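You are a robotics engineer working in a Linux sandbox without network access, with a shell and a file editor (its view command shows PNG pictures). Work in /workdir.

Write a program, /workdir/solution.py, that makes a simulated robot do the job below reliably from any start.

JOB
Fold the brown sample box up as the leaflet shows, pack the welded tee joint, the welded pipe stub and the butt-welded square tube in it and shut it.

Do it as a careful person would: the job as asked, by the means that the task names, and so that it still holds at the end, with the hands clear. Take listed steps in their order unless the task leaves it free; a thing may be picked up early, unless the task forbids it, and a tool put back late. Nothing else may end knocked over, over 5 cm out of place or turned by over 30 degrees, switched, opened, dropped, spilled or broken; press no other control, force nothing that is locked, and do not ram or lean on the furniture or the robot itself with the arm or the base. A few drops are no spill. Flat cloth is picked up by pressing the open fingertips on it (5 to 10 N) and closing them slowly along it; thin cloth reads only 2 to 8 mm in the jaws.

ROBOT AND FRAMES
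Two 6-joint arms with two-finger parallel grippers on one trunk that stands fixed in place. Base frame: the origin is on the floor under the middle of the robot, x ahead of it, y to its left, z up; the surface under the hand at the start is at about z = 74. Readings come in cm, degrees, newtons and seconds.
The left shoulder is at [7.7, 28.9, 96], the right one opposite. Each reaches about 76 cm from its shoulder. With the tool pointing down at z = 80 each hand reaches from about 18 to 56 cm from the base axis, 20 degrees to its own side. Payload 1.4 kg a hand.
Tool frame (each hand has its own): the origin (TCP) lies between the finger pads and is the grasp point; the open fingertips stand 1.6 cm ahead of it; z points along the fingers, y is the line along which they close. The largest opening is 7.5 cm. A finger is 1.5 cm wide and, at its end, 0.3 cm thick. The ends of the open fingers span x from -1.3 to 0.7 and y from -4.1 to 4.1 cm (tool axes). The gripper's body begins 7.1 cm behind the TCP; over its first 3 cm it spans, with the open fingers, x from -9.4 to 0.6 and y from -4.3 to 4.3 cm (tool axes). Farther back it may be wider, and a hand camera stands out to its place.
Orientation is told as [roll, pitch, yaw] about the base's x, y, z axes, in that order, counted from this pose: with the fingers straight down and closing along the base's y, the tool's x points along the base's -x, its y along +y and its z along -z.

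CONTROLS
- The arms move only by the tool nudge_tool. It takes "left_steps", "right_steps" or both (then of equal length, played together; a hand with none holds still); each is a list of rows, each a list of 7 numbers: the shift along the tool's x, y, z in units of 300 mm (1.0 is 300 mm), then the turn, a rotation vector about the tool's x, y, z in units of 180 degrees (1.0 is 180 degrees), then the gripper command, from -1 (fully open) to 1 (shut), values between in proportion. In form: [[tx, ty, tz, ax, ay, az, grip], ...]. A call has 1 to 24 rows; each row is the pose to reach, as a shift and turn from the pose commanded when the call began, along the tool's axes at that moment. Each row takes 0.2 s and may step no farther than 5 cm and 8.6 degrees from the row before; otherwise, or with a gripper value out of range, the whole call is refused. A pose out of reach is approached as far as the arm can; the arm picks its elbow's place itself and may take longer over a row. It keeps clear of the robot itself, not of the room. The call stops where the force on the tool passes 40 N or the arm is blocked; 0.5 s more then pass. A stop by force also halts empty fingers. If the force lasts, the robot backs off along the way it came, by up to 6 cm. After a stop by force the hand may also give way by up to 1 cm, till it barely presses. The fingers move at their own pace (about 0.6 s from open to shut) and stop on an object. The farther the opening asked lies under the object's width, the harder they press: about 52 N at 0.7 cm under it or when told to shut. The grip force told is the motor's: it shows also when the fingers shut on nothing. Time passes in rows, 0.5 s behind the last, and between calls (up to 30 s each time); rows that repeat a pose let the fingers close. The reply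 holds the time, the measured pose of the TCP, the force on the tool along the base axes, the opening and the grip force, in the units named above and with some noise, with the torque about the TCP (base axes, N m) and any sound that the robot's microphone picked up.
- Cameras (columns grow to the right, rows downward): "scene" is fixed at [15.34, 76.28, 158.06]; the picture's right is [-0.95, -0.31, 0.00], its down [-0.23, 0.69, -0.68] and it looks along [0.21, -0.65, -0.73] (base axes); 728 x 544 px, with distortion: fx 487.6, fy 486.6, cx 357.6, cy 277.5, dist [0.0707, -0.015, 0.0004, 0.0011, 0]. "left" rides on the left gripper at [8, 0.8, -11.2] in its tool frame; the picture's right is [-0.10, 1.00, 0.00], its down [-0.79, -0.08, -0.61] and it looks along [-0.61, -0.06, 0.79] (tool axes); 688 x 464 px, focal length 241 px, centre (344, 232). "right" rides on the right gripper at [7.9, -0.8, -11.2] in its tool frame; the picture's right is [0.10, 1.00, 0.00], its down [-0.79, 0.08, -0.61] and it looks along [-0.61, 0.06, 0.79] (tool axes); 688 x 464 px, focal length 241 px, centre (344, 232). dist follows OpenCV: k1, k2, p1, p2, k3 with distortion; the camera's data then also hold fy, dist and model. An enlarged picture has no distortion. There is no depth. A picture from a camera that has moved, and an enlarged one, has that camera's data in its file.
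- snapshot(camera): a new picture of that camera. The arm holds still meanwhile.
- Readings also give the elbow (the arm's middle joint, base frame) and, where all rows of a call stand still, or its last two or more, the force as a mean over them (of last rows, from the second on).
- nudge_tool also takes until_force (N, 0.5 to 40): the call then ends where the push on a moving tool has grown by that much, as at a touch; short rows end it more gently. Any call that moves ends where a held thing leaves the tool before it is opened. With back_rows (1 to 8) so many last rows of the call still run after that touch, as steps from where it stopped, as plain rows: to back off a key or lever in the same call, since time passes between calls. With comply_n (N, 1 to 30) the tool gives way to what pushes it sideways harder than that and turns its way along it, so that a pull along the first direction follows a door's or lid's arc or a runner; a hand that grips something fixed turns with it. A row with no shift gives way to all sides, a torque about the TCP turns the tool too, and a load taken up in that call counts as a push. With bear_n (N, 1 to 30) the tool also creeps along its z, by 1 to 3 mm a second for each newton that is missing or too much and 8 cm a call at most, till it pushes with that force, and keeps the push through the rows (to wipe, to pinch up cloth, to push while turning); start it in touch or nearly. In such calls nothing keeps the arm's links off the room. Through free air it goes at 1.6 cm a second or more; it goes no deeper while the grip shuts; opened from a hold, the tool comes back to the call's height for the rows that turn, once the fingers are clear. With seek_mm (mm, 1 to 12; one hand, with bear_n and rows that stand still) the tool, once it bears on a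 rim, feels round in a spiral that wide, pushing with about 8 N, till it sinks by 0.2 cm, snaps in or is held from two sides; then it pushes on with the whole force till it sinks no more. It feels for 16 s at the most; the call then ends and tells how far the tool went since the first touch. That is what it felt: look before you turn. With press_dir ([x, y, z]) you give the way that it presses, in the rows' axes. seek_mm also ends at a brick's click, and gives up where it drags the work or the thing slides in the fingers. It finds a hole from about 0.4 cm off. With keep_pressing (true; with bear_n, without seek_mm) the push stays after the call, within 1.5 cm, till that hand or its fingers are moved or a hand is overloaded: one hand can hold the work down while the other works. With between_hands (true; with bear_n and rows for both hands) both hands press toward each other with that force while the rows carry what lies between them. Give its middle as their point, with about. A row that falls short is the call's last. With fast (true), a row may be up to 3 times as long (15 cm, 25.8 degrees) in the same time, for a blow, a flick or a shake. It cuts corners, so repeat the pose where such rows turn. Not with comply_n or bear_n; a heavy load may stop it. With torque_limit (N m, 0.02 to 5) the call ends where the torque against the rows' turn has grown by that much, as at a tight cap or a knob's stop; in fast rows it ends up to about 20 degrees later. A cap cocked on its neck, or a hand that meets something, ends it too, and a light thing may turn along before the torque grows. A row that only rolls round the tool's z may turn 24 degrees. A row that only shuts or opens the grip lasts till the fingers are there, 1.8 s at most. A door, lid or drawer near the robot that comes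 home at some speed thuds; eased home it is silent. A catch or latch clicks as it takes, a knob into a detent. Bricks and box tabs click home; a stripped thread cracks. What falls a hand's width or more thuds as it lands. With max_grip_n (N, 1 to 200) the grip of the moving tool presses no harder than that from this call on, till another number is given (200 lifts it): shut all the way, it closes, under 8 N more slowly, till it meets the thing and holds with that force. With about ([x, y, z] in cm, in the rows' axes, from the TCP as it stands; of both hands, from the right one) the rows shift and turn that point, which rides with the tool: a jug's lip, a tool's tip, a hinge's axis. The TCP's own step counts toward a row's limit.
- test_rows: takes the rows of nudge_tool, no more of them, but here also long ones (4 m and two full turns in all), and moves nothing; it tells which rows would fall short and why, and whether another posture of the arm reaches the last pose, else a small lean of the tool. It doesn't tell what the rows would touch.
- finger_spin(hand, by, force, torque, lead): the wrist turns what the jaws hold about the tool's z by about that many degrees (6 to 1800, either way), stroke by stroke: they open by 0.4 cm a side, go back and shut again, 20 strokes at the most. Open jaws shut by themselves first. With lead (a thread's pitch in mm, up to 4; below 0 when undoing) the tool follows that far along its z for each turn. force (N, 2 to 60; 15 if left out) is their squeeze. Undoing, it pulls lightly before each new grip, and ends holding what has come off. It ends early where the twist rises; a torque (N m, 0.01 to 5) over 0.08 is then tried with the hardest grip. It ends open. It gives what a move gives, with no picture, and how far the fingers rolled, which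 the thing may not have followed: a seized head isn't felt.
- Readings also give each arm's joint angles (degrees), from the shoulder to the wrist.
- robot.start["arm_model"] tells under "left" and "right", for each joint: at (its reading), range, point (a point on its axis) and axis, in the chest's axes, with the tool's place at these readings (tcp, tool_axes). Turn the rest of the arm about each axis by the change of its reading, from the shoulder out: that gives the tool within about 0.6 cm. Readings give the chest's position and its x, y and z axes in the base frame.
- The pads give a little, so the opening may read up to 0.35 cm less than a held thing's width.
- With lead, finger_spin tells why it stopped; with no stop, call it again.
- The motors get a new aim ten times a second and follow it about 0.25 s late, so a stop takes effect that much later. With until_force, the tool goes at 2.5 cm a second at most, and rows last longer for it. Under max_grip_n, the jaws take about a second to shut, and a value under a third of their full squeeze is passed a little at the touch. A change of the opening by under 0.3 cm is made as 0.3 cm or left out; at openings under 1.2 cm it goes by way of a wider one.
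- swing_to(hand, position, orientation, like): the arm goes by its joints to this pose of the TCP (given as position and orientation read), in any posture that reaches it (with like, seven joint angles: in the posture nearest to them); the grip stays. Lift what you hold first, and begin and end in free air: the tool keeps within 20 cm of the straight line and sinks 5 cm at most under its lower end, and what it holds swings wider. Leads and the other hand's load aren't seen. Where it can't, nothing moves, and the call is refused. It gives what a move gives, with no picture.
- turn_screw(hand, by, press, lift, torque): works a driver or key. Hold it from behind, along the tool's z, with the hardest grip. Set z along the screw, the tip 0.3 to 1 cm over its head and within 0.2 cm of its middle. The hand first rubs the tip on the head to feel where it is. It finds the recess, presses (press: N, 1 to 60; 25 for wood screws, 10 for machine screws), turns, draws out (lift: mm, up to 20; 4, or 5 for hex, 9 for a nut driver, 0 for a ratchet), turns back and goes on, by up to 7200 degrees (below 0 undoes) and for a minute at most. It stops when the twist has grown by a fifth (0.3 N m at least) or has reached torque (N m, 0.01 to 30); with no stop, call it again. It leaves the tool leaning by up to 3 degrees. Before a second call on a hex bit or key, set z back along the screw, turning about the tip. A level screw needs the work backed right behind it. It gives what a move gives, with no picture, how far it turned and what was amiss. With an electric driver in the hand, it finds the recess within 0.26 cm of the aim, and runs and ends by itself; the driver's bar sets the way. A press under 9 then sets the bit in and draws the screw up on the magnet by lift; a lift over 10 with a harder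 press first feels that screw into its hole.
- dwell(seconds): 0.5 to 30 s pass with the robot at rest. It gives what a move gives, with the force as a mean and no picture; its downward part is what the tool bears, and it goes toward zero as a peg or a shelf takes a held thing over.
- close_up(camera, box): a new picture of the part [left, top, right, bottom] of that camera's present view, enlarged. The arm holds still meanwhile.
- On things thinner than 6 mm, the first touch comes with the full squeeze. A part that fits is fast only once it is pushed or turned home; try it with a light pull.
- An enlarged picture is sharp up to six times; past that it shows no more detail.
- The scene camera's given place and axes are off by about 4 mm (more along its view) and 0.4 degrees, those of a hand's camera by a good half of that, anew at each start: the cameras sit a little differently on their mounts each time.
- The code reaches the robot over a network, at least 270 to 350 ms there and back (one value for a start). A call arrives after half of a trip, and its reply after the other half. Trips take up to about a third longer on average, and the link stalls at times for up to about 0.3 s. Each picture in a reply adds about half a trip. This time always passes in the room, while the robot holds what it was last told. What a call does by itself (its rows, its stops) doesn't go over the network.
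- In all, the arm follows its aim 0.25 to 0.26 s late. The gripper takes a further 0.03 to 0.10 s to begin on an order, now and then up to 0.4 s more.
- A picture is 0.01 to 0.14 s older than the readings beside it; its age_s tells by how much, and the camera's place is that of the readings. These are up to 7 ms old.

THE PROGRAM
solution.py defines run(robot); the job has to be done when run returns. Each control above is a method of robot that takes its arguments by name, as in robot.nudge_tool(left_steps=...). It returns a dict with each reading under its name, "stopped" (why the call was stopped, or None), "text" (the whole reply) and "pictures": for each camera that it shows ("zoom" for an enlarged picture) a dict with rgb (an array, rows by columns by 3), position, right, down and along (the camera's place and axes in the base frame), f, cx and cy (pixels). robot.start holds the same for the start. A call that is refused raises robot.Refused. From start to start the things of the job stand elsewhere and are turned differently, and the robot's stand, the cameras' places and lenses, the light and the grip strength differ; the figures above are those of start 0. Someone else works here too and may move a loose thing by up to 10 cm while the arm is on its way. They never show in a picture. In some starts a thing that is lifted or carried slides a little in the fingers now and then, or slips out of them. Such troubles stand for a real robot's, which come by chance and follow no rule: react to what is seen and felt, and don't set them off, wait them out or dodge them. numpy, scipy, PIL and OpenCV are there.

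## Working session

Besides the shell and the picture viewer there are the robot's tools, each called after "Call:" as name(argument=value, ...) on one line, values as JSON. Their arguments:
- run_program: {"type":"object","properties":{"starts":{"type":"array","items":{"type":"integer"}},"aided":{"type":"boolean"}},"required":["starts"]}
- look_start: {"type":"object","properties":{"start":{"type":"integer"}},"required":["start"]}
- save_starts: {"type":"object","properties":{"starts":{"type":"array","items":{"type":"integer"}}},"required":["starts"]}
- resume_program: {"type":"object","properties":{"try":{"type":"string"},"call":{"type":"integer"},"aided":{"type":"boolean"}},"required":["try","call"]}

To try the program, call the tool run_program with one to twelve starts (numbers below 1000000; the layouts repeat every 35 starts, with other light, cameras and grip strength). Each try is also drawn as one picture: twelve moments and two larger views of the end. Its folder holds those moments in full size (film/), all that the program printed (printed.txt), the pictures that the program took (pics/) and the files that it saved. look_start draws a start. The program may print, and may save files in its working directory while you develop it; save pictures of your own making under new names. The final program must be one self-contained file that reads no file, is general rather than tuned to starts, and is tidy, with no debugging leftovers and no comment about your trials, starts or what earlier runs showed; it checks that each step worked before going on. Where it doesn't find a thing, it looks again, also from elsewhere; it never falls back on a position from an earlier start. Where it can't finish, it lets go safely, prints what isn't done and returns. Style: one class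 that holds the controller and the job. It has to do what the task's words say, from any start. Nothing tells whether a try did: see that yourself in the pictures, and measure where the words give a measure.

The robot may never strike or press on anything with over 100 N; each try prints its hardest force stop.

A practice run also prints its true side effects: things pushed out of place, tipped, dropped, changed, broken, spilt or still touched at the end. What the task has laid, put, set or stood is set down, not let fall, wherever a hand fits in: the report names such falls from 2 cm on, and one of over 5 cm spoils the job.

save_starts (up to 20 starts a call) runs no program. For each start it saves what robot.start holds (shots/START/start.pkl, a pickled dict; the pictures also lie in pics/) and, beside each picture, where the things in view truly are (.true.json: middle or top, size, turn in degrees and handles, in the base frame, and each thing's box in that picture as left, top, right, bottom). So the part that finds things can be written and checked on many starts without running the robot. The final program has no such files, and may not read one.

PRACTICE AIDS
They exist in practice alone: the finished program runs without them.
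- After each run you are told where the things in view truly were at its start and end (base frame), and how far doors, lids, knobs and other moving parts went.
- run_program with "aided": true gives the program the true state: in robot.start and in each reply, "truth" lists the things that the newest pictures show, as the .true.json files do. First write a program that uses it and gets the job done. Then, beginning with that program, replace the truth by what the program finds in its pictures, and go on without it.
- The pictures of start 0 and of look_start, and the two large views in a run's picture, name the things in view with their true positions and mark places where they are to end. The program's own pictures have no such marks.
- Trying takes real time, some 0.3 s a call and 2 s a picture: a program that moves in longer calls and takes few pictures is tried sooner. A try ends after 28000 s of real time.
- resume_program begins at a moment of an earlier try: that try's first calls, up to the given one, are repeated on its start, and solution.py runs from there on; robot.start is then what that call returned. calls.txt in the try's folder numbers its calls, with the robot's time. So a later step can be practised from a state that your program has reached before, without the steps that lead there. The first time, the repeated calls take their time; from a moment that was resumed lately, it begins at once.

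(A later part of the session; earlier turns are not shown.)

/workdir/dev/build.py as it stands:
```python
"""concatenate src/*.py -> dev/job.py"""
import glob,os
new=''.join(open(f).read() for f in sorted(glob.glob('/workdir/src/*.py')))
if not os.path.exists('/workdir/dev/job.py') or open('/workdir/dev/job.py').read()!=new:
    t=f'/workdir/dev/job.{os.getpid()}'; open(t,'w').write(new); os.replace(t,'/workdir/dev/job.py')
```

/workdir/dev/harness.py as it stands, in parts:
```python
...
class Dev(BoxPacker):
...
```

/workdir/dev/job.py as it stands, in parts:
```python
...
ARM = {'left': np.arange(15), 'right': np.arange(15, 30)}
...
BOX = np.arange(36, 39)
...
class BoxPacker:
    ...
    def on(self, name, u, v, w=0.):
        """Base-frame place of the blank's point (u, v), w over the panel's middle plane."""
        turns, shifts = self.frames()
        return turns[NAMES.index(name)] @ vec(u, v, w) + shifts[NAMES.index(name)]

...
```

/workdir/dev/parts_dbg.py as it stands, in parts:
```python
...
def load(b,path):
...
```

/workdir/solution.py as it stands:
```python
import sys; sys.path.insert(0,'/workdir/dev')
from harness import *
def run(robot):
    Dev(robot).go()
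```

View /workdir/runs/092_start39/film.png

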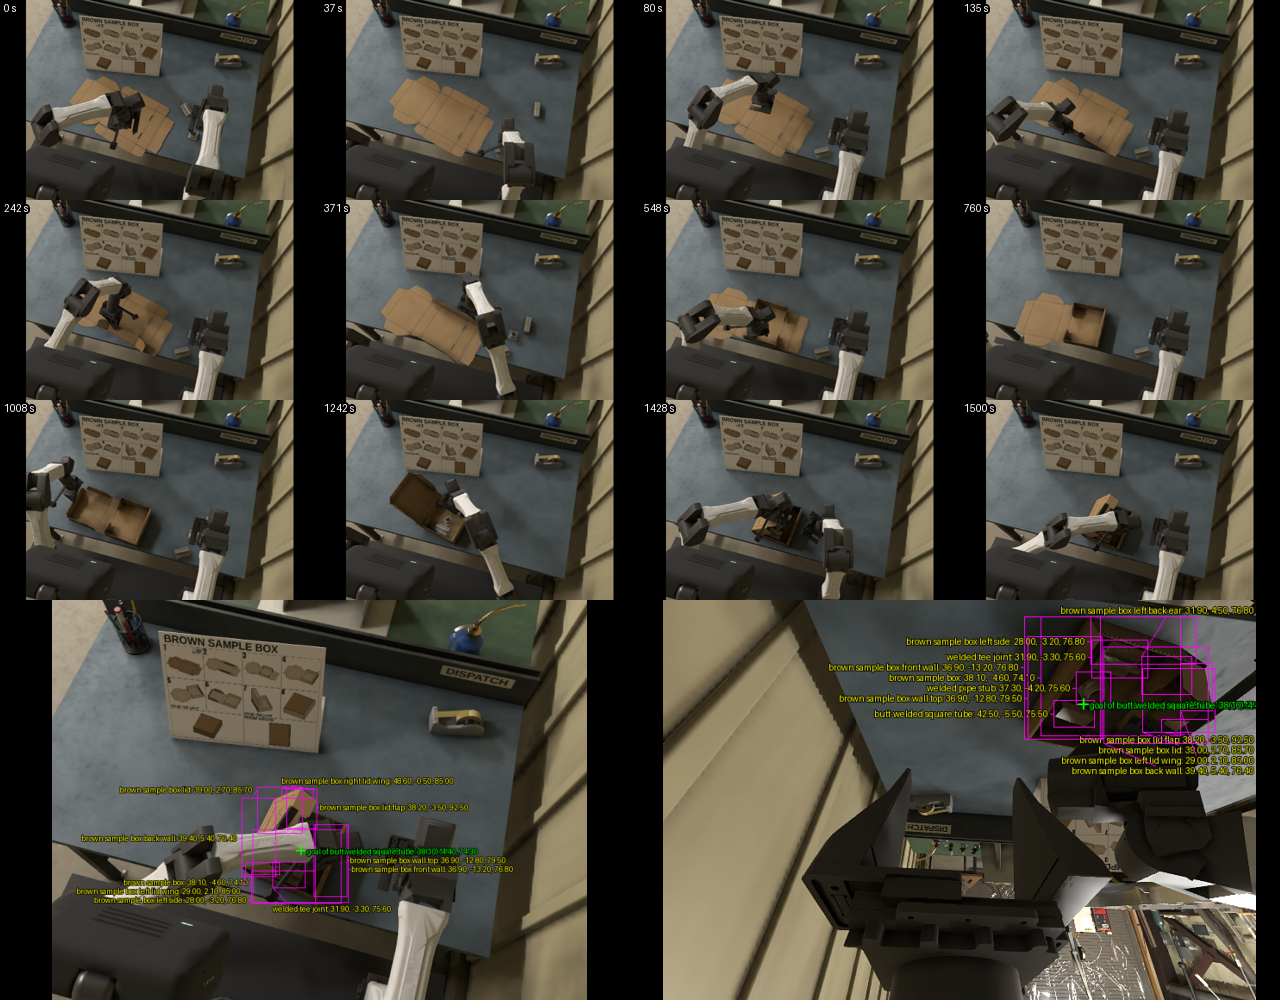

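```bash
cd /workdir; short(){ sed -E 's/ FW=[0-9]+ WT=[0-9]+ IW=[0-9]+//; s/ (LS|RS|LFE|RFE)=[0-9]+//g'; }; awk '/MARK pack the samples/{f=1} f&&n++<26' runs/092_start39/printed.txt | short | cut -c1-200; echo; awk '/NOT DONE pack the samples/{f=1} f&&n++<24' runs/092_start62/printed.txt | short| cut -c1-200; echo;  awk '/MARK pack the samples/{f=1} f&&n++<28' runs/092_start67/printed.txt | short| cut -c1-200; echo; awk '/NOT DONE pack the samples/{f=1} f&&n++<16' runs/092_start48/printed.txt | short| cut -c1-200
```

```text
MARK pack the samples call 505 t 1246.9
[505] choose  7.9 [ 38.39   7.16 -13.14]
[505] chose  left (0, -1, 22) 0 7.9
[512] held w7.47 g0 F[ 3 -1  9] T: BW=37 LF=60 LBE=92 LLW=87 RBE=93 RLW=84 |38.8,7.2,-13
[516] lid w7.50 g0 F[1 1 1] tips [-0.1 20.  11. ] [-0.  27.5 10.6] z[ 0.38 -0.05 -0.93] T: BW=37 LF=60 LBE=92 LLW=87 RBE=93 RLW=84 |38.8,7.2,-13
[517] lid w7.50 g0 F[2 1 1] tips [-0.2 18.2 11. ] [-0.1 25.6 10.4] z[ 0.37 -0.07 -0.93] T: BW=37 LF=61 LBE=92 LLW=87 RBE=93 RLW=84 |38.7,6.9,-13
[518] lid w7.50 g0 F[-2  3 -1] tips [-0.2  1.1 18.7] [-0.1  8.6 18.6] z[ 0.37 -0.02 -0.93] T: BW=37 L=6 LF=57 LBE=92 LLW=87 RBE=93 RLW=84 |38.7,6.9,-13
[519] lid w7.50 g0 F[-1  2  1] tips [-0.2 -5.9 16.8] [-0.1  1.6 16.5] z[ 0.37 -0.04 -0.93] T: BW=37 L=32 LF=57 LBE=92 LLW=87 RBE=93 RLW=84 |38.6,6.7,-13
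[523] looked  T: BW=90 L=32 LF=57 LBE=92 LLW=87 RBE=93 RLW=84 |38.6,6.7,-13
MARK over call 523 t 1285.4
[525] lid w7.50 g1 F[-2  4  4] tips [-0.3 -8.7 14.2] [-0.2 -1.3 13.6] z[ 0.37 -0.07 -0.93] T: BW=90 L=52 LF=55 LBE=92 LLW=87 RBE=93 RLW=87 |38.6,6.6,-13
[526] lid w6.08 g1 F[-4  6  0] tips [-0.3 -7.9 13. ] [-0.2 -1.9 12.7] z[ 0.37 -0.04 -0.93] T: BW=90 L=57 LF=71 LBE=92 LLW=87 RBE=93 RLW=87 |38.6,6.6,-13
[527] lid w5.49 g0 F[-5  5  0] tips [-0.2 -8.2 11.7] [-0.2 -2.7 12.2] z[ 0.37  0.09 -0.92] T: BW=90 L=61 LF=74 LBE=92 LLW=87 RBE=93 RLW=87 |38.6,6.5,-13
[528] lid w4.42 g0 F[0 0 1] tips [-0.  -7.9 10.1] [ 0.  -3.7 11.4] z[ 0.38  0.26 -0.89] T: BW=90 L=67 LF=82 LBE=92 LLW=87 RBE=93 RLW=87 |38.6,6.5,-13
[529] lid w4.15 g1 F[0 0 4] tips [ 0.1 -8.3  8. ] [ 0.1 -4.6  9.9] z[ 0.39  0.42 -0.82] T: BW=90 L=75 LF=84 LBE=92 LLW=88 RBE=93 RLW=88 |38.6,6.5,-13
[530] lid w4.25 g3 F[-3  2 10] tips [ 0.1 -8.4  7.7] [ 0.1 -4.8  9.9] z[ 0.41  0.46 -0.79] T: BW=90 L=76 LF=81 LBE=92 LLW=88 RBE=93 RLW=88 |38.6,6.6,-13
[531] lid w4.85 g0 F[0 2 1] tips [ 0.1 -9.2  7.2] [ 0.1 -4.4  7.5] z[ 0.38  0.06 -0.92] T: BW=90 L=84 LF=52 LBE=92 LLW=88 RBE=93 RLW=88 |38.7,7.1,-13
[532] lid w7.50 g0 F[ 2 -1  3] tips [  0.  -11.3   7.9] [ 0.  -3.8  7.2] z[ 0.38 -0.08 -0.92] T: BW=90 L=85 LF=48 LBE=92 LLW=88 RBE=93 RLW=88 |38.7,7.1,-13
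[533] lid w7.49 g0 F[-3  2 13] tips [ -0.1 -11.    7.6] [-0.1 -3.6  6.4] z[ 0.38 -0.15 -0.91] T: BW=90 L=89 LF=4 LBE=92 LLW=88 RBE=93 RLW=88 |38.7,7.1,-13
[537] look [82, 43] [ 0.1 -0.1 -0.1] LF+61 RLW-3 BAD
[537] end  T: BW=84 L=65 LF=27 LBE=92 LLW=88 RBE=93 RLW=87 |38.7,7.1,-13
[537] choose  1.29 [ 38.16   7.14 -13.  ]
[537] chose  left (3, -1, 22) 2 1.29
[542] look [0, 135] [ 0.  -0.1  0.1] BW+45 L+24 LBE+4 RBE+4 BAD
[545] held w7.47 g0 F[4 0 9] tips [  5.4 -10.5   0.3] [ -2.1 -10.5   0.4] z[ 0.    0.54 -0.84] T: BW=38 L=40 LF=29 LBE=88 LLW=88 RBE=88 RLW=86 |38.8,7.2,-13
[549] lid w7.50 g0 F[4 0 2] tips [-3.1 10.1 17.4] [-3.1 17.6 17.4] z[ 0.38 -0.01 -0.93] T: BW=38 L=40 LF=29 LBE=88 LLW=88 RBE=88 RLW=86 |38.8,7.2,-13

NOT DONE pack the samples no attempt worked
[551] choose  4.41 [ 33.  10. -21.]
[557] pinched w0.22 g52 F[-2  0  0] T: BW=33 LF=62 LBE=93 LLW=98 RBE=89 RLW=83 |30.3,7.1,-7
[562] slid  T: BW=33 LF=62 LBE=93 LLW=98 RBE=89 RLW=83 |33.6,9.9,-20
[562] choose  8.14 [ 33.49   9.78 -20.17]
[562] chose  left (0, -1, 0) 0 8.14
[570] held w7.47 g0 F[ 2 -1 11] T: BW=33 LF=62 LBE=93 LLW=98 RBE=89 RLW=83 |33.6,9.9,-20
[574] lid w7.50 g0 F[-4  0  1] tips [ 0.2 21.4 10.1] [ 0.2 28.9  9.5] z[ 0.01 -0.08 -1.  ] T: BW=33 LF=62 LBE=93 LLW=98 RBE=89 RLW=83 |33.6,9.9,-20
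[575] lid w7.50 g0 F[ 2  1 -3] tips [-0.  19.  10.1] [-0.1 26.4  9.2] z[-0.01 -0.12 -0.99] T: BW=33 LF=62 LBE=93 LLW=98 RBE=89 RLW=83 |33.6,9.9,-20
[576] lid w7.50 g0 F[0 1 0] tips [ 0.3  1.3 18.4] [ 0.3  8.8 18.3] z[ 0.01 -0.02 -1.  ] T: BW=33 L=7 LF=62 LBE=93 LLW=98 RBE=89 RLW=83 |33.6,9.7,-21
[577] lid w7.50 g0 F[0 1 1] tips [ 0.2 -5.5 16.4] [ 0.2  2.  16.2] z[ 0.   -0.03 -1.  ] T: BW=33 L=30 LF=62 LBE=93 LLW=98 RBE=89 RLW=83 |33.6,9.7,-21
WARN call 578 gap -0.5 joint 47 plat 7.5
[581] looked  T: BW=90 L=30 LF=62 LBE=93 LLW=98 RBE=89 RLW=83 |33.6,9.7,-21
MARK over call 581 t 1388.8
[583] lid w7.50 g0 F[1 0 2] tips [ 0.1 -8.6 13.6] [ 0.1 -1.2 13. ] z[ 0.   -0.08 -1.  ] T: BW=90 L=52 LF=62 LBE=93 LLW=98 RBE=89 RLW=87 |33.6,9.5,-21
[584] lid w6.32 g0 F[-1  1  2] tips [ 0.3 -8.  13. ] [ 0.2 -1.7 12.6] z[ 0.   -0.06 -1.  ] T: BW=90 L=54 LF=72 LBE=93 LLW=98 RBE=89 RLW=87 |33.5,9.1,-22
[585] lid w5.49 g1 F[-1  1  1] tips [ 0.4 -7.8 11.4] [ 0.3 -2.3 11.9] z[ 0.01  0.1  -1.  ] T: BW=90 L=59 LF=83 LBE=93 LLW=98 RBE=89 RLW=87 |33.5,9.1,-22
[586] lid w4.22 g0 F[-4  4  0] tips [ 0.6 -6.9  9.8] [ 0.5 -2.9 11. ] z[ 0.01  0.3  -0.95] T: BW=90 L=65 LF=94 LBE=93 LLW=98 RBE=89 RLW=87 |33.8,9.7,-21
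[587] lid w4.28 g3 F[-5  4  5] tips [ 0.6 -7.4  7.3] [ 0.5 -3.6  9.3] z[ 0.02  0.47 -0.88] T: BW=90 L=74 LF=91 LBE=93 LLW=98 RBE=89 RLW=88 |33.9,9.8,-20
[588] lid w4.28 g3 F[-2  2 10] tips [ 0.7 -7.4  7. ] [ 0.6 -3.8  9.2] z[ 0.02  0.52 -0.86] T: BW=90 L=74 LF=92 LBE=93 LLW=98 RBE=89 RLW=88 |33.9,9.8,-20
[589] lid w4.68 g0 F[ 4 -5 10] tips [ 0.6 -8.   8.7] [ 0.6 -3.3  9.1] z[ 0.02  0.09 -1.  ] T: BW=90 L=78 LF=87 LBE=93 LLW=98 RBE=89 RLW=88 |33.9,9.8,-20
[590] lid w7.47 g0 F[ 5 -5  2] tips [  0.6 -10.7   7.4] [ 0.6 -3.3  6.7] z[ 0.01 -0.09 -1.  ] T: BW=90 L=84 LF=52 LBE=93 LLW=98 RBE=89 RLW=88 |34.0,9.9,-20
[591] lid w7.44 g0 F[ 3 -3 11] tips [  0.7 -10.6   7. ] [ 0.6 -3.2  5.7] z[-0.   -0.17 -0.99] T: BW=90 L=89 LF=2 LBE=93 LLW=98 RBE=89 RLW=88 |34.0,9.9,-20
[595] look [143, 43] [ 0.  -0.1  0.3] BW-8 LF+63 RBE+3 RLW-4 BAD

MARK pack the samples call 494 t 1205.0
[494] choose  3.78 [  39.    4. -145.]
[502] pinched w0.21 g51 F[-1  0  0] T: BW=13 L=-3 LF=71 LBE=93 LLW=84 RBE=93 RLW=88 |32.4,7.4,-143
[507] slid  T: BW=14 L=-3 LF=71 LBE=93 LLW=84 RBE=93 RLW=88 |38.9,4.1,-144
[507] choose  7.9 [  39.07    4.19 -144.3 ]
[507] chose  right (0, 1, 22) -2 7.9
[516] held w7.46 g0 F[0 0 8] T: BW=14 L=-3 LF=71 LBE=93 LLW=84 RBE=93 RLW=88 |38.9,4.1,-144
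[520] lid w7.48 g0 F[-3 -1  1] tips [-0.  30.9  2. ] [-0.1 23.8  4.2] z[-0.38 -0.28 -0.88] T: BW=14 L=-3 LF=71 LBE=93 LLW=84 RBE=93 RLW=88 |38.9,4.1,-144
[521] lid w7.48 g0 F[ 4 -2  0] tips [ 0.2 28.3  2.2] [ 0.2 21.3  4.8] z[-0.37 -0.32 -0.87] T: BW=15 L=-2 LF=70 LBE=93 LLW=84 RBE=93 RLW=88 |38.6,4.4,-145
[523] lid w7.48 g0 F[-6 -7 -3] tips [-0.1  8.8 18.2] [-0.1  1.3 18.4] z[-0.38 -0.02 -0.93] T: BW=82 L=10 LF=57 LBE=93 LLW=84 RBE=93 RLW=88 |38.6,4.4,-145
[524] lid w7.48 g1 F[-1 -4  0] tips [-0.1  1.6 16.5] [ 0.  -5.9 16.7] z[-0.38 -0.04 -0.92] T: BW=90 L=32 LF=57 LBE=93 LLW=84 RBE=93 RLW=88 |38.6,4.4,-145
NOTE 525 left hand out of reach, approached as far as the arm can: row 4 (row 4: the arm would meet the other arm; short by 1.1 cm and 0.0 degrees)
[528] look [169, 79] [-0.  -0.1  0.5] L+3 LF+14 BAD
[528] looked  T: BW=90 L=32 LF=58 LBE=93 LLW=84 RBE=93 RLW=88 |38.6,4.4,-145
MARK over call 528 t 1280.1
[530] lid w7.48 g0 F[ 1 -2  1] tips [ 0.1 -2.2 12.2] [ 0.2 -9.6 12.9] z[-0.36 -0.09 -0.93] T: BW=90 L=59 LF=58 LBE=93 LLW=87 RBE=93 RLW=88 |38.5,4.5,-145
[531] lid w6.32 g0 F[ 0 -2  2] tips [ 0.3 -2.8 11.8] [ 0.3 -9.1 12.2] z[-0.36 -0.07 -0.93] T: BW=90 L=62 LF=58 LBE=93 LLW=87 RBE=93 RLW=88 |38.3,4.6,-145
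[532] lid w5.46 g0 F[-1 -4  0] tips [ 0.4 -3.2 11.2] [ 0.5 -8.6 10.7] z[-0.36  0.08 -0.93] T: BW=90 L=65 LF=66 LBE=93 LLW=87 RBE=93 RLW=88 |38.3,4.6,-145
[533] lid w4.39 g1 F[-2 -5  0] tips [ 0.5 -4.1 10.3] [ 0.5 -8.3  9.1] z[-0.36  0.26 -0.9 ] T: BW=90 L=71 LF=76 LBE=93 LLW=87 RBE=93 RLW=88 |38.3,4.6,-145
[534] lid w4.39 g0 F[0 0 4] tips [ 0.5 -5.   8.2] [ 0.6 -9.   6.3] z[-0.37  0.4  -0.84] T: BW=90 L=80 LF=70 LBE=93 LLW=88 RBE=93 RLW=88 |38.3,4.6,-145
[535] lid w4.39 g0 F[0 2 5] tips [ 0.4 -5.4  7.8] [ 0.5 -9.2  5.6] z[-0.38  0.44 -0.82] T: BW=90 L=82 LF=65 LBE=93 LLW=88 RBE=93 RLW=88 |38.3,4.6,-145
[536] lid w4.68 g0 F[1 5 3] tips [ 0.4 -5.3  6.8] [ 0.4 -9.9  6.6] z[-0.37  0.04 -0.93] T: BW=90 L=86 LF=42 LBE=93 LLW=88 RBE=93 RLW=88 |38.3,4.6,-145
[537] lid w7.46 g0 F[3 5 3] tips [ 0.3 -4.6  6.7] [  0.4 -12.    7.5] z[-0.37 -0.1  -0.93] T: BW=90 L=86 LF=39 LBE=93 LLW=88 RBE=93 RLW=88 |38.5,4.4,-145
[538] lid w7.43 g0 F[ 0  2 16] tips [ 0.5 -4.6  6. ] [  0.5 -11.9   7.3] z[-0.36 -0.17 -0.92] T: BW=90 L=89 LF=8 LBE=93 LLW=88 RBE=93 RLW=88 |38.5,4.4,-145
[542] look [167, 40] [-0.  -0.1  0.1] LF+56 RBE+3 BAD
[542] end  T: BW=85 L=69 LF=31 LBE=93 LLW=87 RBE=89 RLW=88 |38.5,4.4,-145
[542] choose  -2.25 [  38.65    4.62 -145.  ]
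[542] chose  right (3, 1, 22) -2 -2.25

NOT DONE pack the samples no attempt worked
[577] choose  7.4 [ 36.07   3.65 -21.86]
[577] chose  left (-3, -1, 22) 2 7.4
[583] held w7.42 g0 F[2 0 7] T: BW=36 LF=62 LBE=87 LLW=87 RBE=93 RLW=85 |36.2,3.5,-22
[587] lid w7.51 g0 F[0 0 0] tips [ 3.1 20.  11. ] [ 3.1 27.5 10.6] z[ 0.38 -0.04 -0.92] T: BW=36 LF=62 LBE=87 LLW=87 RBE=93 RLW=85 |36.2,3.5,-22
[588] lid w7.51 g0 F[3 1 0] tips [ 3.1 18.1 10.8] [ 3.1 25.6 10.4] z[ 0.37 -0.06 -0.93] T: BW=36 LF=62 LBE=87 LLW=87 RBE=93 RLW=85 |36.0,3.2,-22
[589] lid w7.51 g0 F[-1  2  0] tips [ 3.1  1.1 18.5] [ 3.2  8.6 18.4] z[ 0.38 -0.02 -0.92] T: BW=84 L=6 LF=62 LBE=87 LLW=87 RBE=93 RLW=85 |36.1,3.1,-23
[590] lid w7.51 g0 F[-4  6 -1] tips [ 2.9 -5.9 16.4] [ 3.   1.6 16.1] z[ 0.38 -0.03 -0.93] T: BW=90 L=33 LF=62 LBE=87 LLW=87 RBE=93 RLW=85 |36.1,3.1,-23
WARN call 591 gap 0.4 joint 38 plat 10.7
[594] look [0, 0] [1.1 2.4 3.1] L+16 BAD
[595] looked  T: BW=90 L=24 LF=62 LBE=87 LLW=88 RBE=93 RLW=85 |35.1,1.1,-25
MARK over call 595 t 1447.5
[597] lid w7.51 g0 F[0 3 9] tips [ 3.  -8.5 15.3] [ 3.  -1.1 14.8] z[ 0.39 -0.06 -0.92] T: BW=76 L=26 LF=75 LBE=89 LLW=88 RBE=93 RLW=85 |30.5,-6.3,-32
[598] lid w6.45 g8 F[-2  5  9] tips [ 3.1 -7.6 14.8] [ 3.2 -1.1 14.7] z[ 0.4  -0.03 -0.92] T: BW=73 L=31 LF=77 LBE=88 LLW=88 RBE=93 RLW=85 |30.7,-6.4,-31
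STOPPED 599 stopped in row 3 (left hand): the held thing left the tool; the comman
[600] lid w5.56 g3 F[-1  2  8] tips [ 3.7 -6.9 13.4] [ 3.6 -1.4 14.3] z[ 0.42  0.15 -0.9 ] T: BW=60 L=48 LF=82 LBE=87 LLW=88 RBE=92 RLW=85 |30.7,-7.2,-28
```

```bash
cd /workdir; grep -v "^WARN" runs/082_start27/printed.txt | cut -c1-190 | tail -32; cat runs/082_start27/solution.py | tail -45
```

```text
[473] choose  4.85 [ 33.  16. -14.]
[480] pinched w0.21 g52 F[-2  2  0] T: BW=34 L=-2 LF=70 LLW=88 RLW=83 |31.5,9.7,-7
[485] choose  8.75 [ 33.2   15.41 -13.49]
[485] chose  left (0, -1) 0 8.75
[493] held w7.45 g0 F[ 2  0 10] T: BW=34 L=-2 LF=70 LLW=88 RLW=83 |33.9,15.0,-14
[497] shut w7.50 g0 F[1 1 0] tips [-0.1 18.5 10.6] [-0.1 26.  10.6] z[-0. -0. -1.] T: BW=37 LF=70 LLW=88 RLW=83 |33.9,15.0,-14
[498] shut w7.50 g0 F[ 1  1 -1] tips [-0.2 11.6 16. ] [-0.1 19.1 16. ] z[-0. -0. -1.] T: BW=59 L=3 LF=70 LLW=88 RLW=83 |33.9,14.9,-14
[499] shut w7.50 g0 F[-1  1  0] tips [-0.2  2.8 18.2] [-0.2 10.3 18.1] z[-0.01 -0.02 -1.  ] T: BW=80 L=6 LF=70 LLW=88 RLW=83 |33.9,14.9,-14
[500] shut w7.50 g0 F[-1  2  0] tips [-0.2 -2.1 18.1] [-0.2  5.4 17.9] z[ 0.   -0.02 -1.  ] T: BW=90 L=10 LF=70 LLW=88 RLW=83 |33.7,14.2,-14
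[501] shut w7.50 g0 F[-4  4  1] tips [-0.2 -5.6 16.6] [-0.2  1.9 16.4] z[-0.   -0.03 -1.  ] T: BW=91 L=28 LF=70 LLW=88 RLW=83 |33.7,14.2,-14
[505] looked  T: BW=90 L=28 LF=70 LLW=88 RLW=83 |33.7,14.2,-14
MARK over call 505 t 1159.2
[506] shut w7.50 g0 F[4 0 0] tips [-0.2 -7.6 14.1] [-0.2 -0.1 14.6] z[ 0.    0.06 -1.  ] T: BW=91 L=42 LF=70 LLW=88 RLW=85 |33.7,13.7,-14
[508] shut w7.50 g0 F[1 0 1] tips [-0.1 -8.9 11.6] [-0.1 -1.5 12.8] z[-0.    0.16 -0.99] T: BW=91 L=53 LF=70 LLW=88 RLW=87 |33.7,13.7,-14
[510] shut w7.50 g0 F[-4  4  2] tips [-0.2 -9.4  8.3] [-0.2 -2.4 11. ] z[-0.    0.37 -0.93] T: BW=91 L=63 LF=70 LLW=88 RLW=87 |33.7,13.7,-14
[512] shut w4.41 g20 F[-1  2 10] tips [-0.7 -3.4 11.4] [-0.6  0.3 13.8] z[ 0.01  0.54 -0.84] T: BW=81 L=54 LF=119 LLW=88 RLW=86 |33.3,13.7,-16
STOPPED 514 stopped in row 2 (left hand): the held thing left the tool; the comman
[515] shut w4.18 g2 F[-6  8  3] tips [-0.3 -7.   6.8] [-0.3 -3.3  8.7] z[-0.01  0.46 -0.89] T: BW=90 L=74 LF=128 LLW=88 RLW=88 |33.4,13.3,-15
[517] shut w4.20 g3 F[-6  6  2] tips [-0.3 -7.2  4.9] [-0.3 -3.6  7. ] z[-0.02  0.52 -0.85] T: BW=90 L=83 LF=127 LLW=88 RLW=88 |33.4,13.3,-15
[519] shut w4.62 g6 F[ 3 -4  3] tips [-0.2 -7.9  5.6] [-0.2 -3.5  7.1] z[ 0.    0.33 -0.94] T: BW=90 L=83 LF=117 LLW=88 RLW=88 |33.4,13.3,-15
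[521] shut w4.86 g1 F[-3  2  2] tips [-0.1 -8.5  6.7] [-0.1 -3.7  7.2] z[-0.    0.09 -1.  ] T: BW=89 L=84 LF=95 LLW=88 RLW=88 |33.3,13.3,-15
[523] shut w7.49 g0 F[ 4 -2  1] tips [ -0.2 -11.3   6.9] [-0.2 -3.8  6.2] z[-0.01 -0.09 -1.  ] T: BW=90 L=88 LF=92 LLW=88 RLW=88 |33.3,13.3,-15
[525] shut w7.47 g0 F[ 4 -2 10] tips [ -0.1 -11.1   6.5] [-0.2 -3.7  5.3] z[-0.   -0.16 -0.99] T: BW=90 L=92 LF=88 LLW=88 RLW=88 |33.3,13.3,-15
[527] off  T: BW=90 L=92 LF=88 LLW=88 RLW=88 |33.3,13.3,-15
[530] end  T: BW=90 L=92 LF=88 LLW=88 RLW=88 |33.3,13.3,-15
MARK shut call 530 t 1207.0
import sys; sys.path.insert(0,'/workdir/dev')
from harness import *
def run(robot):
    b=Dev(robot,('081_start27','packed')); b.show=('BW','L','LF','LLW','RLW')
    b.shut_lid()
    b.mark('shut')
```

```bash
cd /workdir; short(){ sed -E 's/ FW=[0-9]+ WT=[0-9]+ IW=[0-9]+//; s/ (LS|RS|LFE|RFE|LBE|RBE)=[0-9]+//g'; }; awk '/MARK roll the front/{f=1} /MARK raise the back/{f=0} f' runs/092_start62/printed.txt | short | cut -c1-150
```

```text
MARK roll the front wall call 265 t 720.4
[265] choose  7.69 [32.48 13.92 -6.39]
[265] chose  left ('right lid wing', -1.5, 1, 146) None 7.69
[274] closed w5.74 g13 F[ 8 -2 21] T: |32.7,14.1,-6
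[275] rolled w4.06 g0 F[ 2 -1  8] T: RLW=15 |32.1,14.1,-5
[278] broken  T: RLW=15 |31.9,14.1,-4
[283] grabbed w0.47 g16 F[3 0 3] 1.04 T: RLW=73 |31.0,13.9,-3
[285] top w0.28 g7 F[1 0 4] T: RLW=143 |31.0,14.0,-4
[290] swung  T: RLW=82 |30.8,14.1,-4
[290] choose  2.52 [ 31.5  13.  -14. ]
[296] pinched w0.22 g53 F[ 1  1 -1] T: RLW=82 |30.0,14.2,-4 tilt 2 z74.6
[301] slid  T: RLW=82 |30.9,13.2,-13
[301] choose  5.91 [ 30.79  12.99 -13.45]
[301] chose  left ('left lid wing', -1.5, -1, 120) None 5.91
[310] closed w4.46 g0 F[-2 -1 10] T: RLW=82 |30.9,13.4,-13
[311] rolled w4.12 g0 F[-4  0 10] T: RLW=82 |30.9,13.4,-13
[314] broken  T: RLW=82 |30.8,13.4,-13
NOTE 318 left hand out of reach, approached as far as the arm can: row 4 (row 4: the arm would meet the robot's body; short by 0.5 cm and 1.0 degrees)
NOTE 319 left hand out of reach, approached as far as the arm can: row 1 (row 1: the arm would meet the robot's body; short by 1.5 cm and 3.0 degrees)
[319] closed w6.42 g1 F[ 3  0 12] T: RLW=82 |30.8,13.4,-13
NOTE 320 left hand out of reach, approached as far as the arm can: row 1 (row 1: the arm would meet the robot's body; short by 2.1 cm and 2.0 degrees)
[320] rolled w5.36 g2 F[ 3  1 10] T: RLW=82 |30.7,13.6,-12
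[323] broken  T: RLW=82 |30.5,13.6,-11
NOTE 324 left hand out of reach, approached as far as the arm can: row 1 (row 1: the arm would meet the robot's body; short by 0.8 cm and 1.0 degrees)
NOTE 327 left hand out of reach, approached as far as the arm can: row 3 (row 3: the arm would meet the robot's body; short by 1.2 cm and 2.0 degrees)
[328] closed w6.26 g11 F[-12   6  31] T: RLW=82 |30.5,13.7,-11
NOTE 329 left hand out of reach, approached as far as the arm can: row 1 (row 1: the arm would meet the robot's body; short by 0.6 cm and 1.0 degrees)
[329] rolled w6.26 g12 F[-2  1 33] T: RLW=82 |30.5,13.7,-11
[332] broken  T: RLW=82 |30.5,13.7,-11
STOPPED 336 stopped in row 3 (left hand): the force on the tool passed its limit a
NOTE 336 left hand out of reach, approached as far as the arm can: row 2 (row 2: the arm would meet the robot's body; short by 1.0 cm and 2.0 degrees)
[337] closed w5.67 g9 F[-5  3 25] T: RLW=82 |30.4,13.7,-11
[338] rolled w3.81 g0 F[-2 -1 10] T: RLW=82 |30.3,13.7,-11
[341] broken  T: RLW=82 |30.3,13.7,-11
fold up the lid wings: the left lid wing does not lift
[346] choose  4.2 [ 30.07  13.57 -10.77]
[346] chose  left ('left lid wing', -1.5, -1, 120) None 4.2
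NOTE 353 left hand out of reach, approached as far as the arm can: row 3 (row 3: the arm would meet the robot's body; short by 1.0 cm and 2.0 degrees)
[354] closed w6.26 g12 F[-12   6  30] T: RLW=82 |30.3,13.7,-11
[355] rolled w3.97 g0 F[ 5  2 19] T: RLW=82 |30.3,13.7,-11
[358] broken  T: RLW=82 |30.3,13.8,-10
WARN call 362 gap 53.9 joint 28 plat 0.8
NOTE 362 left hand out of reach, approached as far as the arm can: row 1 (row 1: the arm would meet the robot's body; short by 0.7 cm and 1.0 degrees)
STOPPED 363 stopped in row 4 (left hand): the force on the tool passed its limit a
[363] closed w5.67 g0 F[0 0 1] T: RLW=82 |30.3,13.7,-10
[364] rolled w4.00 g0 F[-2  0 10] T: RLW=82 |30.2,13.8,-10
[367] broken  T: RLW=82 |30.2,13.8,-10
NOTE 371 left hand out of reach, approached as far as the arm can: row 3 (row 3: the arm would meet the robot's body; short by 0.5 cm and 1.0 degrees)
STOPPED 372 stopped in row 3 (left hand): the force on the tool passed its limit a
[372] closed w6.04 g0 F[0 0 2] T: RLW=82 |30.2,13.8,-10
[373] rolled w3.84 g0 F[-1  0 10] T: RLW=82 |30.0,13.9,-10
[376] broken  T: RLW=82 |30.0,14.0,-10
NOTE 380 left hand out of reach, approached as far as the arm can: row 3 (row 3: the arm would meet the robot's body; short by 0.9 cm and 2.0 degrees)
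NOTE 381 left hand out of reach, approached as far as the arm can: row 1 (row 1: the arm would meet the robot's body; short by 0.9 cm and 2.0 degrees)
[381] closed w6.26 g0 F[-3  2 25] T: RLW=82 |30.0,14.0,-10
NOTE 382 left hand out of reach, approached as far as the arm can: row 1 (row 1: the arm would meet the robot's body; short by 1.7 cm and 4.0 degrees)
[382] rolled w5.86 g12 F[-5  1 24] T: RLW=82 |30.0,14.0,-10
[385] broken  T: RLW=82 |29.9,14.0,-9
fold up the lid wings: the left lid wing does not lift
[390] choose  2.65 [ 31.5  13.  -14. ]
[396] pinched w0.22 g52 F[1 0 0] T: RLW=82 |29.2,14.2,-10 tilt 1 z74.3
[401] slid  T: RLW=82 |31.0,13.6,-14
[401] choose  6.02 [ 30.78  13.35 -14.14]
[401] chose  left ('left lid wing', -1.5, -1, 120) None 6.02
[410] closed w4.53 g8 F[-6  3 21] T: RLW=82 |30.9,13.6,-14
[411] rolled w4.19 g6 F[-3  2 12] T: LLW=37 RLW=82 |30.9,13.6,-14
[414] broken  T: LLW=14 RLW=82 |30.9,13.6,-14
[419] closed w4.46 g6 F[-4  4 24] T: LLW=14 RLW=82 |30.8,13.6,-14
[420] rolled w4.06 g8 F[-4 -1 14] T: LLW=50 RLW=82 |30.8,13.6,-14
[423] broken  T: LLW=21 RLW=82 |30.8,13.6,-13
[428] grabbed w0.22 g52 F[0 0 4] 1.41 T: LLW=85 RLW=82 |30.5,13.6,-14
[430] top w0.19 g52 F[0 1 4] T: LLW=119 RLW=82 |30.5,13.6,-14
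[435] swung  T: LLW=64 RLW=82 |30.4,13.5,-14
[442] over w1.36 g0 F[-1  2 21] T: LLW=164 RLW=82 |30.4,13.5,-14
[445] pressed  T: LLW=99 RLW=82 |30.4,13.5,-14
MARK fold up the lid wings call 445 t 1088.5
[445] choose  9.0 [ 30.21  13.28 -13.66]
[445] chose  left ('lid flap', 0, -1, 122) None 9.0
[453] closed w6.04 g12 F[ 3  7 22] T: LLW=99 RLW=82 |30.4,13.5,-14
[454] rolled w4.65 g0 F[-1  2 11] T: LF=20 LLW=99 RLW=82 |30.2,12.8,-14
[457] broken  T: LF=20 LLW=99 RLW=82 |30.2,12.8,-14
[462] grabbed w0.31 g6 F[2 2 5] 1.49 T: LF=84 LLW=98 RLW=82 |30.0,12.5,-14
[464] top w0.22 g52 F[0 1 3] T: LF=120 LLW=98 RLW=82 |29.8,12.0,-14
[469] swung  T: LF=71 LLW=98 RLW=82 |29.6,11.9,-14
MARK fold up the lid flap call 469 t 1140.9
[469] choose  5.34 [ 29.37  11.73 -14.42]
[469] chose  left ('right lid wing', -1, -20, 55) (1, -10, 28) 5.34
[477] held w0.00 g40 F[ 0  0 12] T: LF=71 LLW=98 RLW=82 |29.6,12.0,-14
[482] pinched w0.22 g52 F[1 0 0] T: LF=71 LLW=98 RLW=89 |29.6,12.0,-14
[483] up w0.22 g52 F[ 6 -3 -4] T: BW=54 LF=71 LLW=98 RLW=88 |29.6,12.0,-14
[490] lifted  T: BW=21 L=-2 LF=71 LLW=98 RLW=85 |29.6,12.0,-14
[490] choose  7.57 [ 29.41  11.69 -14.22]
[490] chose  left (0, -1, 22) (-1, -20, 15) 7.57
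[499] held w0.00 g35 F[ 1 -1 17] T: BW=21 L=-2 LF=71 LLW=98 RLW=85 |29.6,12.0,-14
[503] lid w7.50 g0 F[0 1 0] T: BW=21 L=-2 LF=71 LLW=98 RLW=85 |29.6,12.0,-14
[504] lid w7.50 g0 F[4 7 1] T: BW=22 L=-2 LF=71 LLW=98 RLW=85 |29.6,12.0,-14
[506] lid w7.50 g0 F[-1  5 -2] T: BW=80 L=10 LF=62 LLW=98 RLW=84 |29.6,11.9,-14
[507] upright w7.50 g0 F[-1  3 -1] T: BW=80 L=10 LF=62 LLW=98 RLW=83 |29.6,11.9,-14
[508] lid w7.50 g1 F[0 0 1] T: BW=51 L=3 LF=62 LLW=98 RLW=83 |29.6,11.9,-14
[509] lid w7.50 g0 F[ 4 -1  1] T: BW=36 LF=62 LLW=98 RLW=83 |29.6,11.9,-14
[510] lid w7.50 g0 F[-4 -3 -2] T: BW=36 LF=62 LLW=98 RLW=83 |29.6,11.9,-14
[513] raised  T: BW=35 LF=62 LLW=98 RLW=83 |29.6,11.9,-14
```

```bash
cd /workdir; short(){ sed -E 's/ FW=[0-9]+ WT=[0-9]+ IW=[0-9]+//; s/ (LS|RS|LFE|RFE|LBE|RBE)=[0-9]+//g'; }; for s in 39 48 67; do echo == $s; awk '/MARK roll the front/{f=1} /MARK fold up the lid wings/{f=0} f' runs/092_start$s/printed.txt | short | cut -c1-120; done
```

```text
== 39
MARK roll the front wall call 271 t 705.9
[271] choose  7.65 [35.78  7.9  -1.35]
[271] chose  left ('right lid wing', -1.5, -1, 146) None 7.65
[281] closed w5.71 g15 F[ 7 -1 20] T: RLW=2 |36.1,8.0,-1
[282] rolled w3.90 g0 F[4 0 7] T: RLW=4 |35.6,8.2,-1
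[285] broken  T: RLW=4 |35.4,8.2,-1
[290] grabbed w0.00 g41 F[3 0 0] 0.92 T: RLW=3 |34.7,7.5,4
fold up the lid wings: the right lid wing was missed
[296] choose  7.65 [34.35  7.43  3.66]
[296] chose  left ('right lid wing', -1.5, -1, 146) None 7.65
[305] closed w5.36 g14 F[ 6  1 20] T: RLW=7 |34.7,7.5,4
[306] rolled w4.06 g0 F[3 1 7] T: RLW=14 |34.0,7.3,4
[309] broken  T: RLW=14 |34.0,7.2,4
[314] grabbed w0.25 g20 F[2 1 4] 1.13 T: RLW=85 |33.8,7.2,4
[316] top w0.23 g19 F[-2  1  4] T: RLW=145 |33.5,7.3,4
[321] swung  T: RLW=85 |33.3,7.2,4
[321] choose  1.99 [37.5  7.  -7. ]
[326] pinched w0.21 g58 F[0 0 1] T: RLW=85 |33.3,7.2,4 tilt 2 z74.5
[331] slid  T: RLW=85 |37.5,7.2,-7
[331] choose  5.94 [36.99  7.07 -6.99]
[331] chose  left ('left lid wing', 1.5, 1, 120) None 5.94
[339] closed w4.68 g9 F[-2  2 17] T: RLW=85 |37.3,7.3,-6
[340] rolled w4.04 g0 F[-3  2 10] T: LLW=12 RLW=85 |37.4,7.2,-7
[343] broken  T: LLW=12 RLW=85 |37.4,7.2,-7
[348] closed w4.67 g8 F[-6  2 19] T: LLW=12 RLW=85 |37.3,7.4,-6
[349] rolled w4.13 g3 F[-3  1  8] T: LLW=49 RLW=85 |37.3,7.3,-6
[352] broken  T: LLW=21 RLW=85 |37.3,7.3,-6
[357] grabbed w0.74 g13 F[0 0 0] 1.31 T: LLW=66 RLW=85 |37.7,7.3,-5
[359] top w0.68 g10 F[-1  1  4] T: LLW=100 RLW=85 |38.9,7.2,-5
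[364] swung  T: LLW=54 RLW=85 |37.3,7.3,-6
[371] over w1.40 g22 F[ 0  0 19] T: LLW=152 RLW=85 |37.3,7.3,-6
[374] pressed  T: LLW=91 RLW=85 |37.3,7.3,-6
== 48
MARK roll the front wall call 334 t 839.7
[334] choose  7.72 [37.93 -2.03 -0.2 ]
[334] chose  left ('right lid wing', -1.5, 1, 146) None 7.72
[343] closed w5.29 g12 F[ 5  1 19] T: |38.1,-2.2,0
[344] rolled w4.13 g0 F[3 0 8] T: RLW=7 |38.1,-2.2,0
[347] broken  T: RLW=7 |38.0,-2.3,0
[352] closed w5.27 g13 F[ 5 -1 19] T: RLW=8 |38.1,-2.3,0
STOPPED 353 stopped in row 9 (left hand): the arm was blocked (hand on something o
[353] rolled w4.02 g0 F[ 0  0 -1] T: RLW=14 |37.8,-2.3,1
[356] broken  T: RLW=14 |37.8,-2.3,1
[361] grabbed w0.22 g50 F[1 0 7] 1.33 T: RLW=85 |37.6,-2.4,2
[363] top w0.19 g50 F[2 1 2] T: RLW=145 |37.2,-2.3,1
[368] swung  T: RLW=85 |37.3,-2.5,1
[368] choose  1.46 [ 39.   1. -14.]
[374] pinched w0.22 g50 F[ 2 -2  0] T: RLW=85 |36.6,-2.6,0
[379] slid  T: RLW=85 |37.9,0.8,-15
[379] choose  5.11 [ 37.67   0.95 -14.53]
[379] chose  left ('left lid wing', -1.5, -1, 120) None 5.11
[388] closed w5.05 g12 F[-4  1 17] T: RLW=85 |37.8,0.8,-14
[389] rolled w4.02 g0 F[-3  1 13] T: RLW=85 |37.8,0.8,-14
[392] broken  T: RLW=85 |37.8,0.8,-14
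[397] closed w4.78 g13 F[-6  2 18] T: RLW=85 |37.8,0.8,-14
[398] rolled w4.00 g0 F[ 0  0 15] T: RLW=85 |37.8,0.8,-14
[401] look [157, 17] [-0.  -0.  -0.3] LS+4 LLW+9 RBE+5 BAD
[401] broken  T: RLW=85 |37.8,0.9,-14
[406] closed w4.75 g11 F[-6  1 19] T: RLW=85 |37.8,0.9,-14
[407] rolled w4.10 g0 F[ 0  0 12] T: RLW=85 |37.8,0.9,-14
[410] look [165, 60] [-0.  -0.  -0.2] LLW+12 BAD
[410] broken  T: RLW=85 |37.8,0.9,-14
[415] closed w4.97 g14 F[-4  1 20] T: RLW=85 |37.8,0.9,-14
[416] rolled w3.94 g0 F[-6  0 13] T: LLW=2 RLW=85 |37.8,0.9,-14
[419] broken  T: RLW=85 |37.8,0.9,-14
[424] grabbed w0.00 g36 F[-2  0  0] 0.78 T: RLW=85 |37.3,1.6,-12
fold up the lid wings: the left lid wing was missed
[429] choose  2.14 [ 36.   4. -21.]
[434] pinched w0.22 g50 F[ 1  0 -1] T: RLW=85 |37.2,1.6,-12 tilt 1 z74.3
[439] slid  T: RLW=85 |36.2,3.8,-21
[439] choose  5.7 [ 35.94   4.04 -20.98]
[439] chose  left ('left lid wing', 1.5, 1, 120) None 5.7
[449] closed w4.89 g11 F[-5  2 22] T: RLW=85 |36.1,3.9,-20
[450] rolled w4.05 g0 F[-5  2 11] T: LLW=13 RLW=85 |36.2,3.8,-21
[453] broken  T: LLW=13 RLW=85 |36.2,3.8,-21
[458] grabbed w0.22 g50 F[-1  0  6] 1.14 T: LLW=85 RLW=85 |36.4,3.8,-21
[460] top w0.19 g50 F[-1  1  5] T: LLW=118 RLW=85 |36.4,3.8,-21
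[465] swung  T: LLW=64 RLW=85 |36.4,3.8,-21
[472] over w1.27 g0 F[-2  0 20] T: LLW=168 RLW=85 |36.4,3.8,-21
[475] pressed  T: LLW=101 RLW=85 |36.4,3.8,-21
== 67
MARK roll the front wall call 243 t 624.4
[243] choose  5.23 [  44.21   25.03 -186.76]
[243] chose  left ('right lid wing', 1.5, 1, 120) None 5.23
[251] closed w5.14 g9 F[-6  0 21] T: |43.6,25.0,173
[252] rolled w4.01 g0 F[-4  3 13] T: RLW=15 |43.7,25.0,174
[255] broken  T: RLW=15 |43.7,25.0,174
[260] grabbed w0.32 g15 F[-1  0  3] 0.96 T: RLW=82 |43.7,25.0,174
[262] top w0.25 g13 F[-2  1  3] T: RLW=117 |44.0,25.0,174
[267] swung  T: RLW=64 |44.0,25.0,174
[274] over w1.15 g0 F[-9  6 22] T: RLW=168 |44.3,24.8,174
[277] pressed  T: RLW=101 |44.6,24.6,174
[277] choose  4.01 [  45.   28. -194.]
[282] pinched w0.21 g51 F[-2  0  0] T: RLW=101 |44.7,24.5,175 tilt 1 z74.3
[287] slid  T: RLW=101 |44.7,27.6,166
[287] choose  7.65 [  45.35   27.52 -193.78]
[287] chose  left ('left lid wing', -1.5, 1, 146) None 7.65
[296] closed w5.27 g12 F[ 2  0 17] T: RLW=101 |44.7,27.6,166
[297] rolled w4.18 g0 F[ 0  0 11] T: LLW=8 RLW=101 |44.7,27.6,166
[300] broken  T: LLW=8 RLW=101 |44.7,27.6,166
[305] closed w5.40 g14 F[ 2 -1 17] T: LLW=8 RLW=101 |44.6,27.6,166
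[306] rolled w3.95 g0 F[ 1  0 13] T: LLW=14 RLW=101 |44.4,27.8,165
[309] broken  T: LLW=14 RLW=101 |44.4,27.8,165
[314] grabbed w0.25 g20 F[ 2 -1  5] 1.0 T: LLW=85 RLW=101 |44.4,27.8,165
[316] top w0.23 g20 F[ 0 -1  4] T: LLW=145 RLW=101 |43.9,28.0,166
[321] swung  T: LLW=84 RLW=101 |43.7,27.8,166
```

```bash
cd /workdir; cat > /tmp/e.py <<'E'
import sys,pickle,glob; sys.path.insert(0,'/workdir/dev')
from harness import *
for s,n in ((62,314),(62,414),(48,392),(48,453),(39,343)):
    V,d=pickle.load(open(f'/workdir/runs/092_start{s}/view_{n:03d}.pkl','rb'))
    b=Dev.__new__(Dev); b.__dict__.update(d)
    print(s,n,b.bench_edge,b.bench_end,b.state[BOX],b.on('left lid wing',-14.2,25.2),b.state[ARM['left']][:9], b.reply['left_joint angles'])
E
python3 /tmp/e.py; sed -n '315,322p' runs/092_start62/calls.txt | cut -c1-200; python3 - <<'E'
import cv2,numpy as np
ims=[cv2.imread(f'/workdir/runs/092_start48/ov_{n}.png') for n in (392,410)]
w=min(i.shape[1] for i in ims); cv2.imwrite('/tmp/a.png',np.vstack([i[:,-w:] for i in ims]))
E
```

```text
62 314 20.0 -50.0 [ 30.77  12.99 -13.45] [22.91 40.78 75.07] [ 0.31 -0.03  0.5  -4.91  1.24 -2.13 -1.75 -0.49  0.3 ] [-37.1, 8.6, 0.0, 133.5, 42.8, 90.9, 41.9]
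62 414 20.0 -50.0 [ 30.78  13.35 -14.13] [23.22 41.24 74.91] [ 0.44 -0.03  0.79 -4.94  1.2  -1.96 -1.6  -0.37  0.42] [-35.1, 10.1, 0.0, 133.3, 41.7, 89.5, 43.0]
48 392 29.0 -50.0 [ 37.66   0.94 -14.54] [30.33 28.87 75.13] [-0.32 -0.21  0.68 -2.38 -1.5  -2.92 -0.64  0.42  0.07] [-3.5, 14.5, 0.0, 128.0, 41.3, 93.2, 74.5]
48 453 29.0 -50.0 [ 35.98   4.02 -20.98] [31.97 32.55 75.58] [-0.34 -0.22  0.94 -2.92 -1.82 -3.02 -0.74  0.24  0.61] [6.0, 12.5, 0.0, 130.8, 39.0, 92.1, -102.3]
39 343 23.0 -54.0 [36.98  7.08 -6.99] [26.03 33.81 74.93] [ 0.17  0.27  0.38 -5.15  1.14  7.05 -2.11  0.25  0.55] [2.7, 4.7, 0.0, 140.2, 39.4, 88.7, -101.0]
315 847.2 s nudge_tool
316 848.4 s nudge_tool
317 850.0 s nudge_tool
318 851.7 s nudge_tool
319 852.7 s nudge_tool
320 853.8 s nudge_tool
321 855.8 s nudge_tool
322 856.1 s close_up
```

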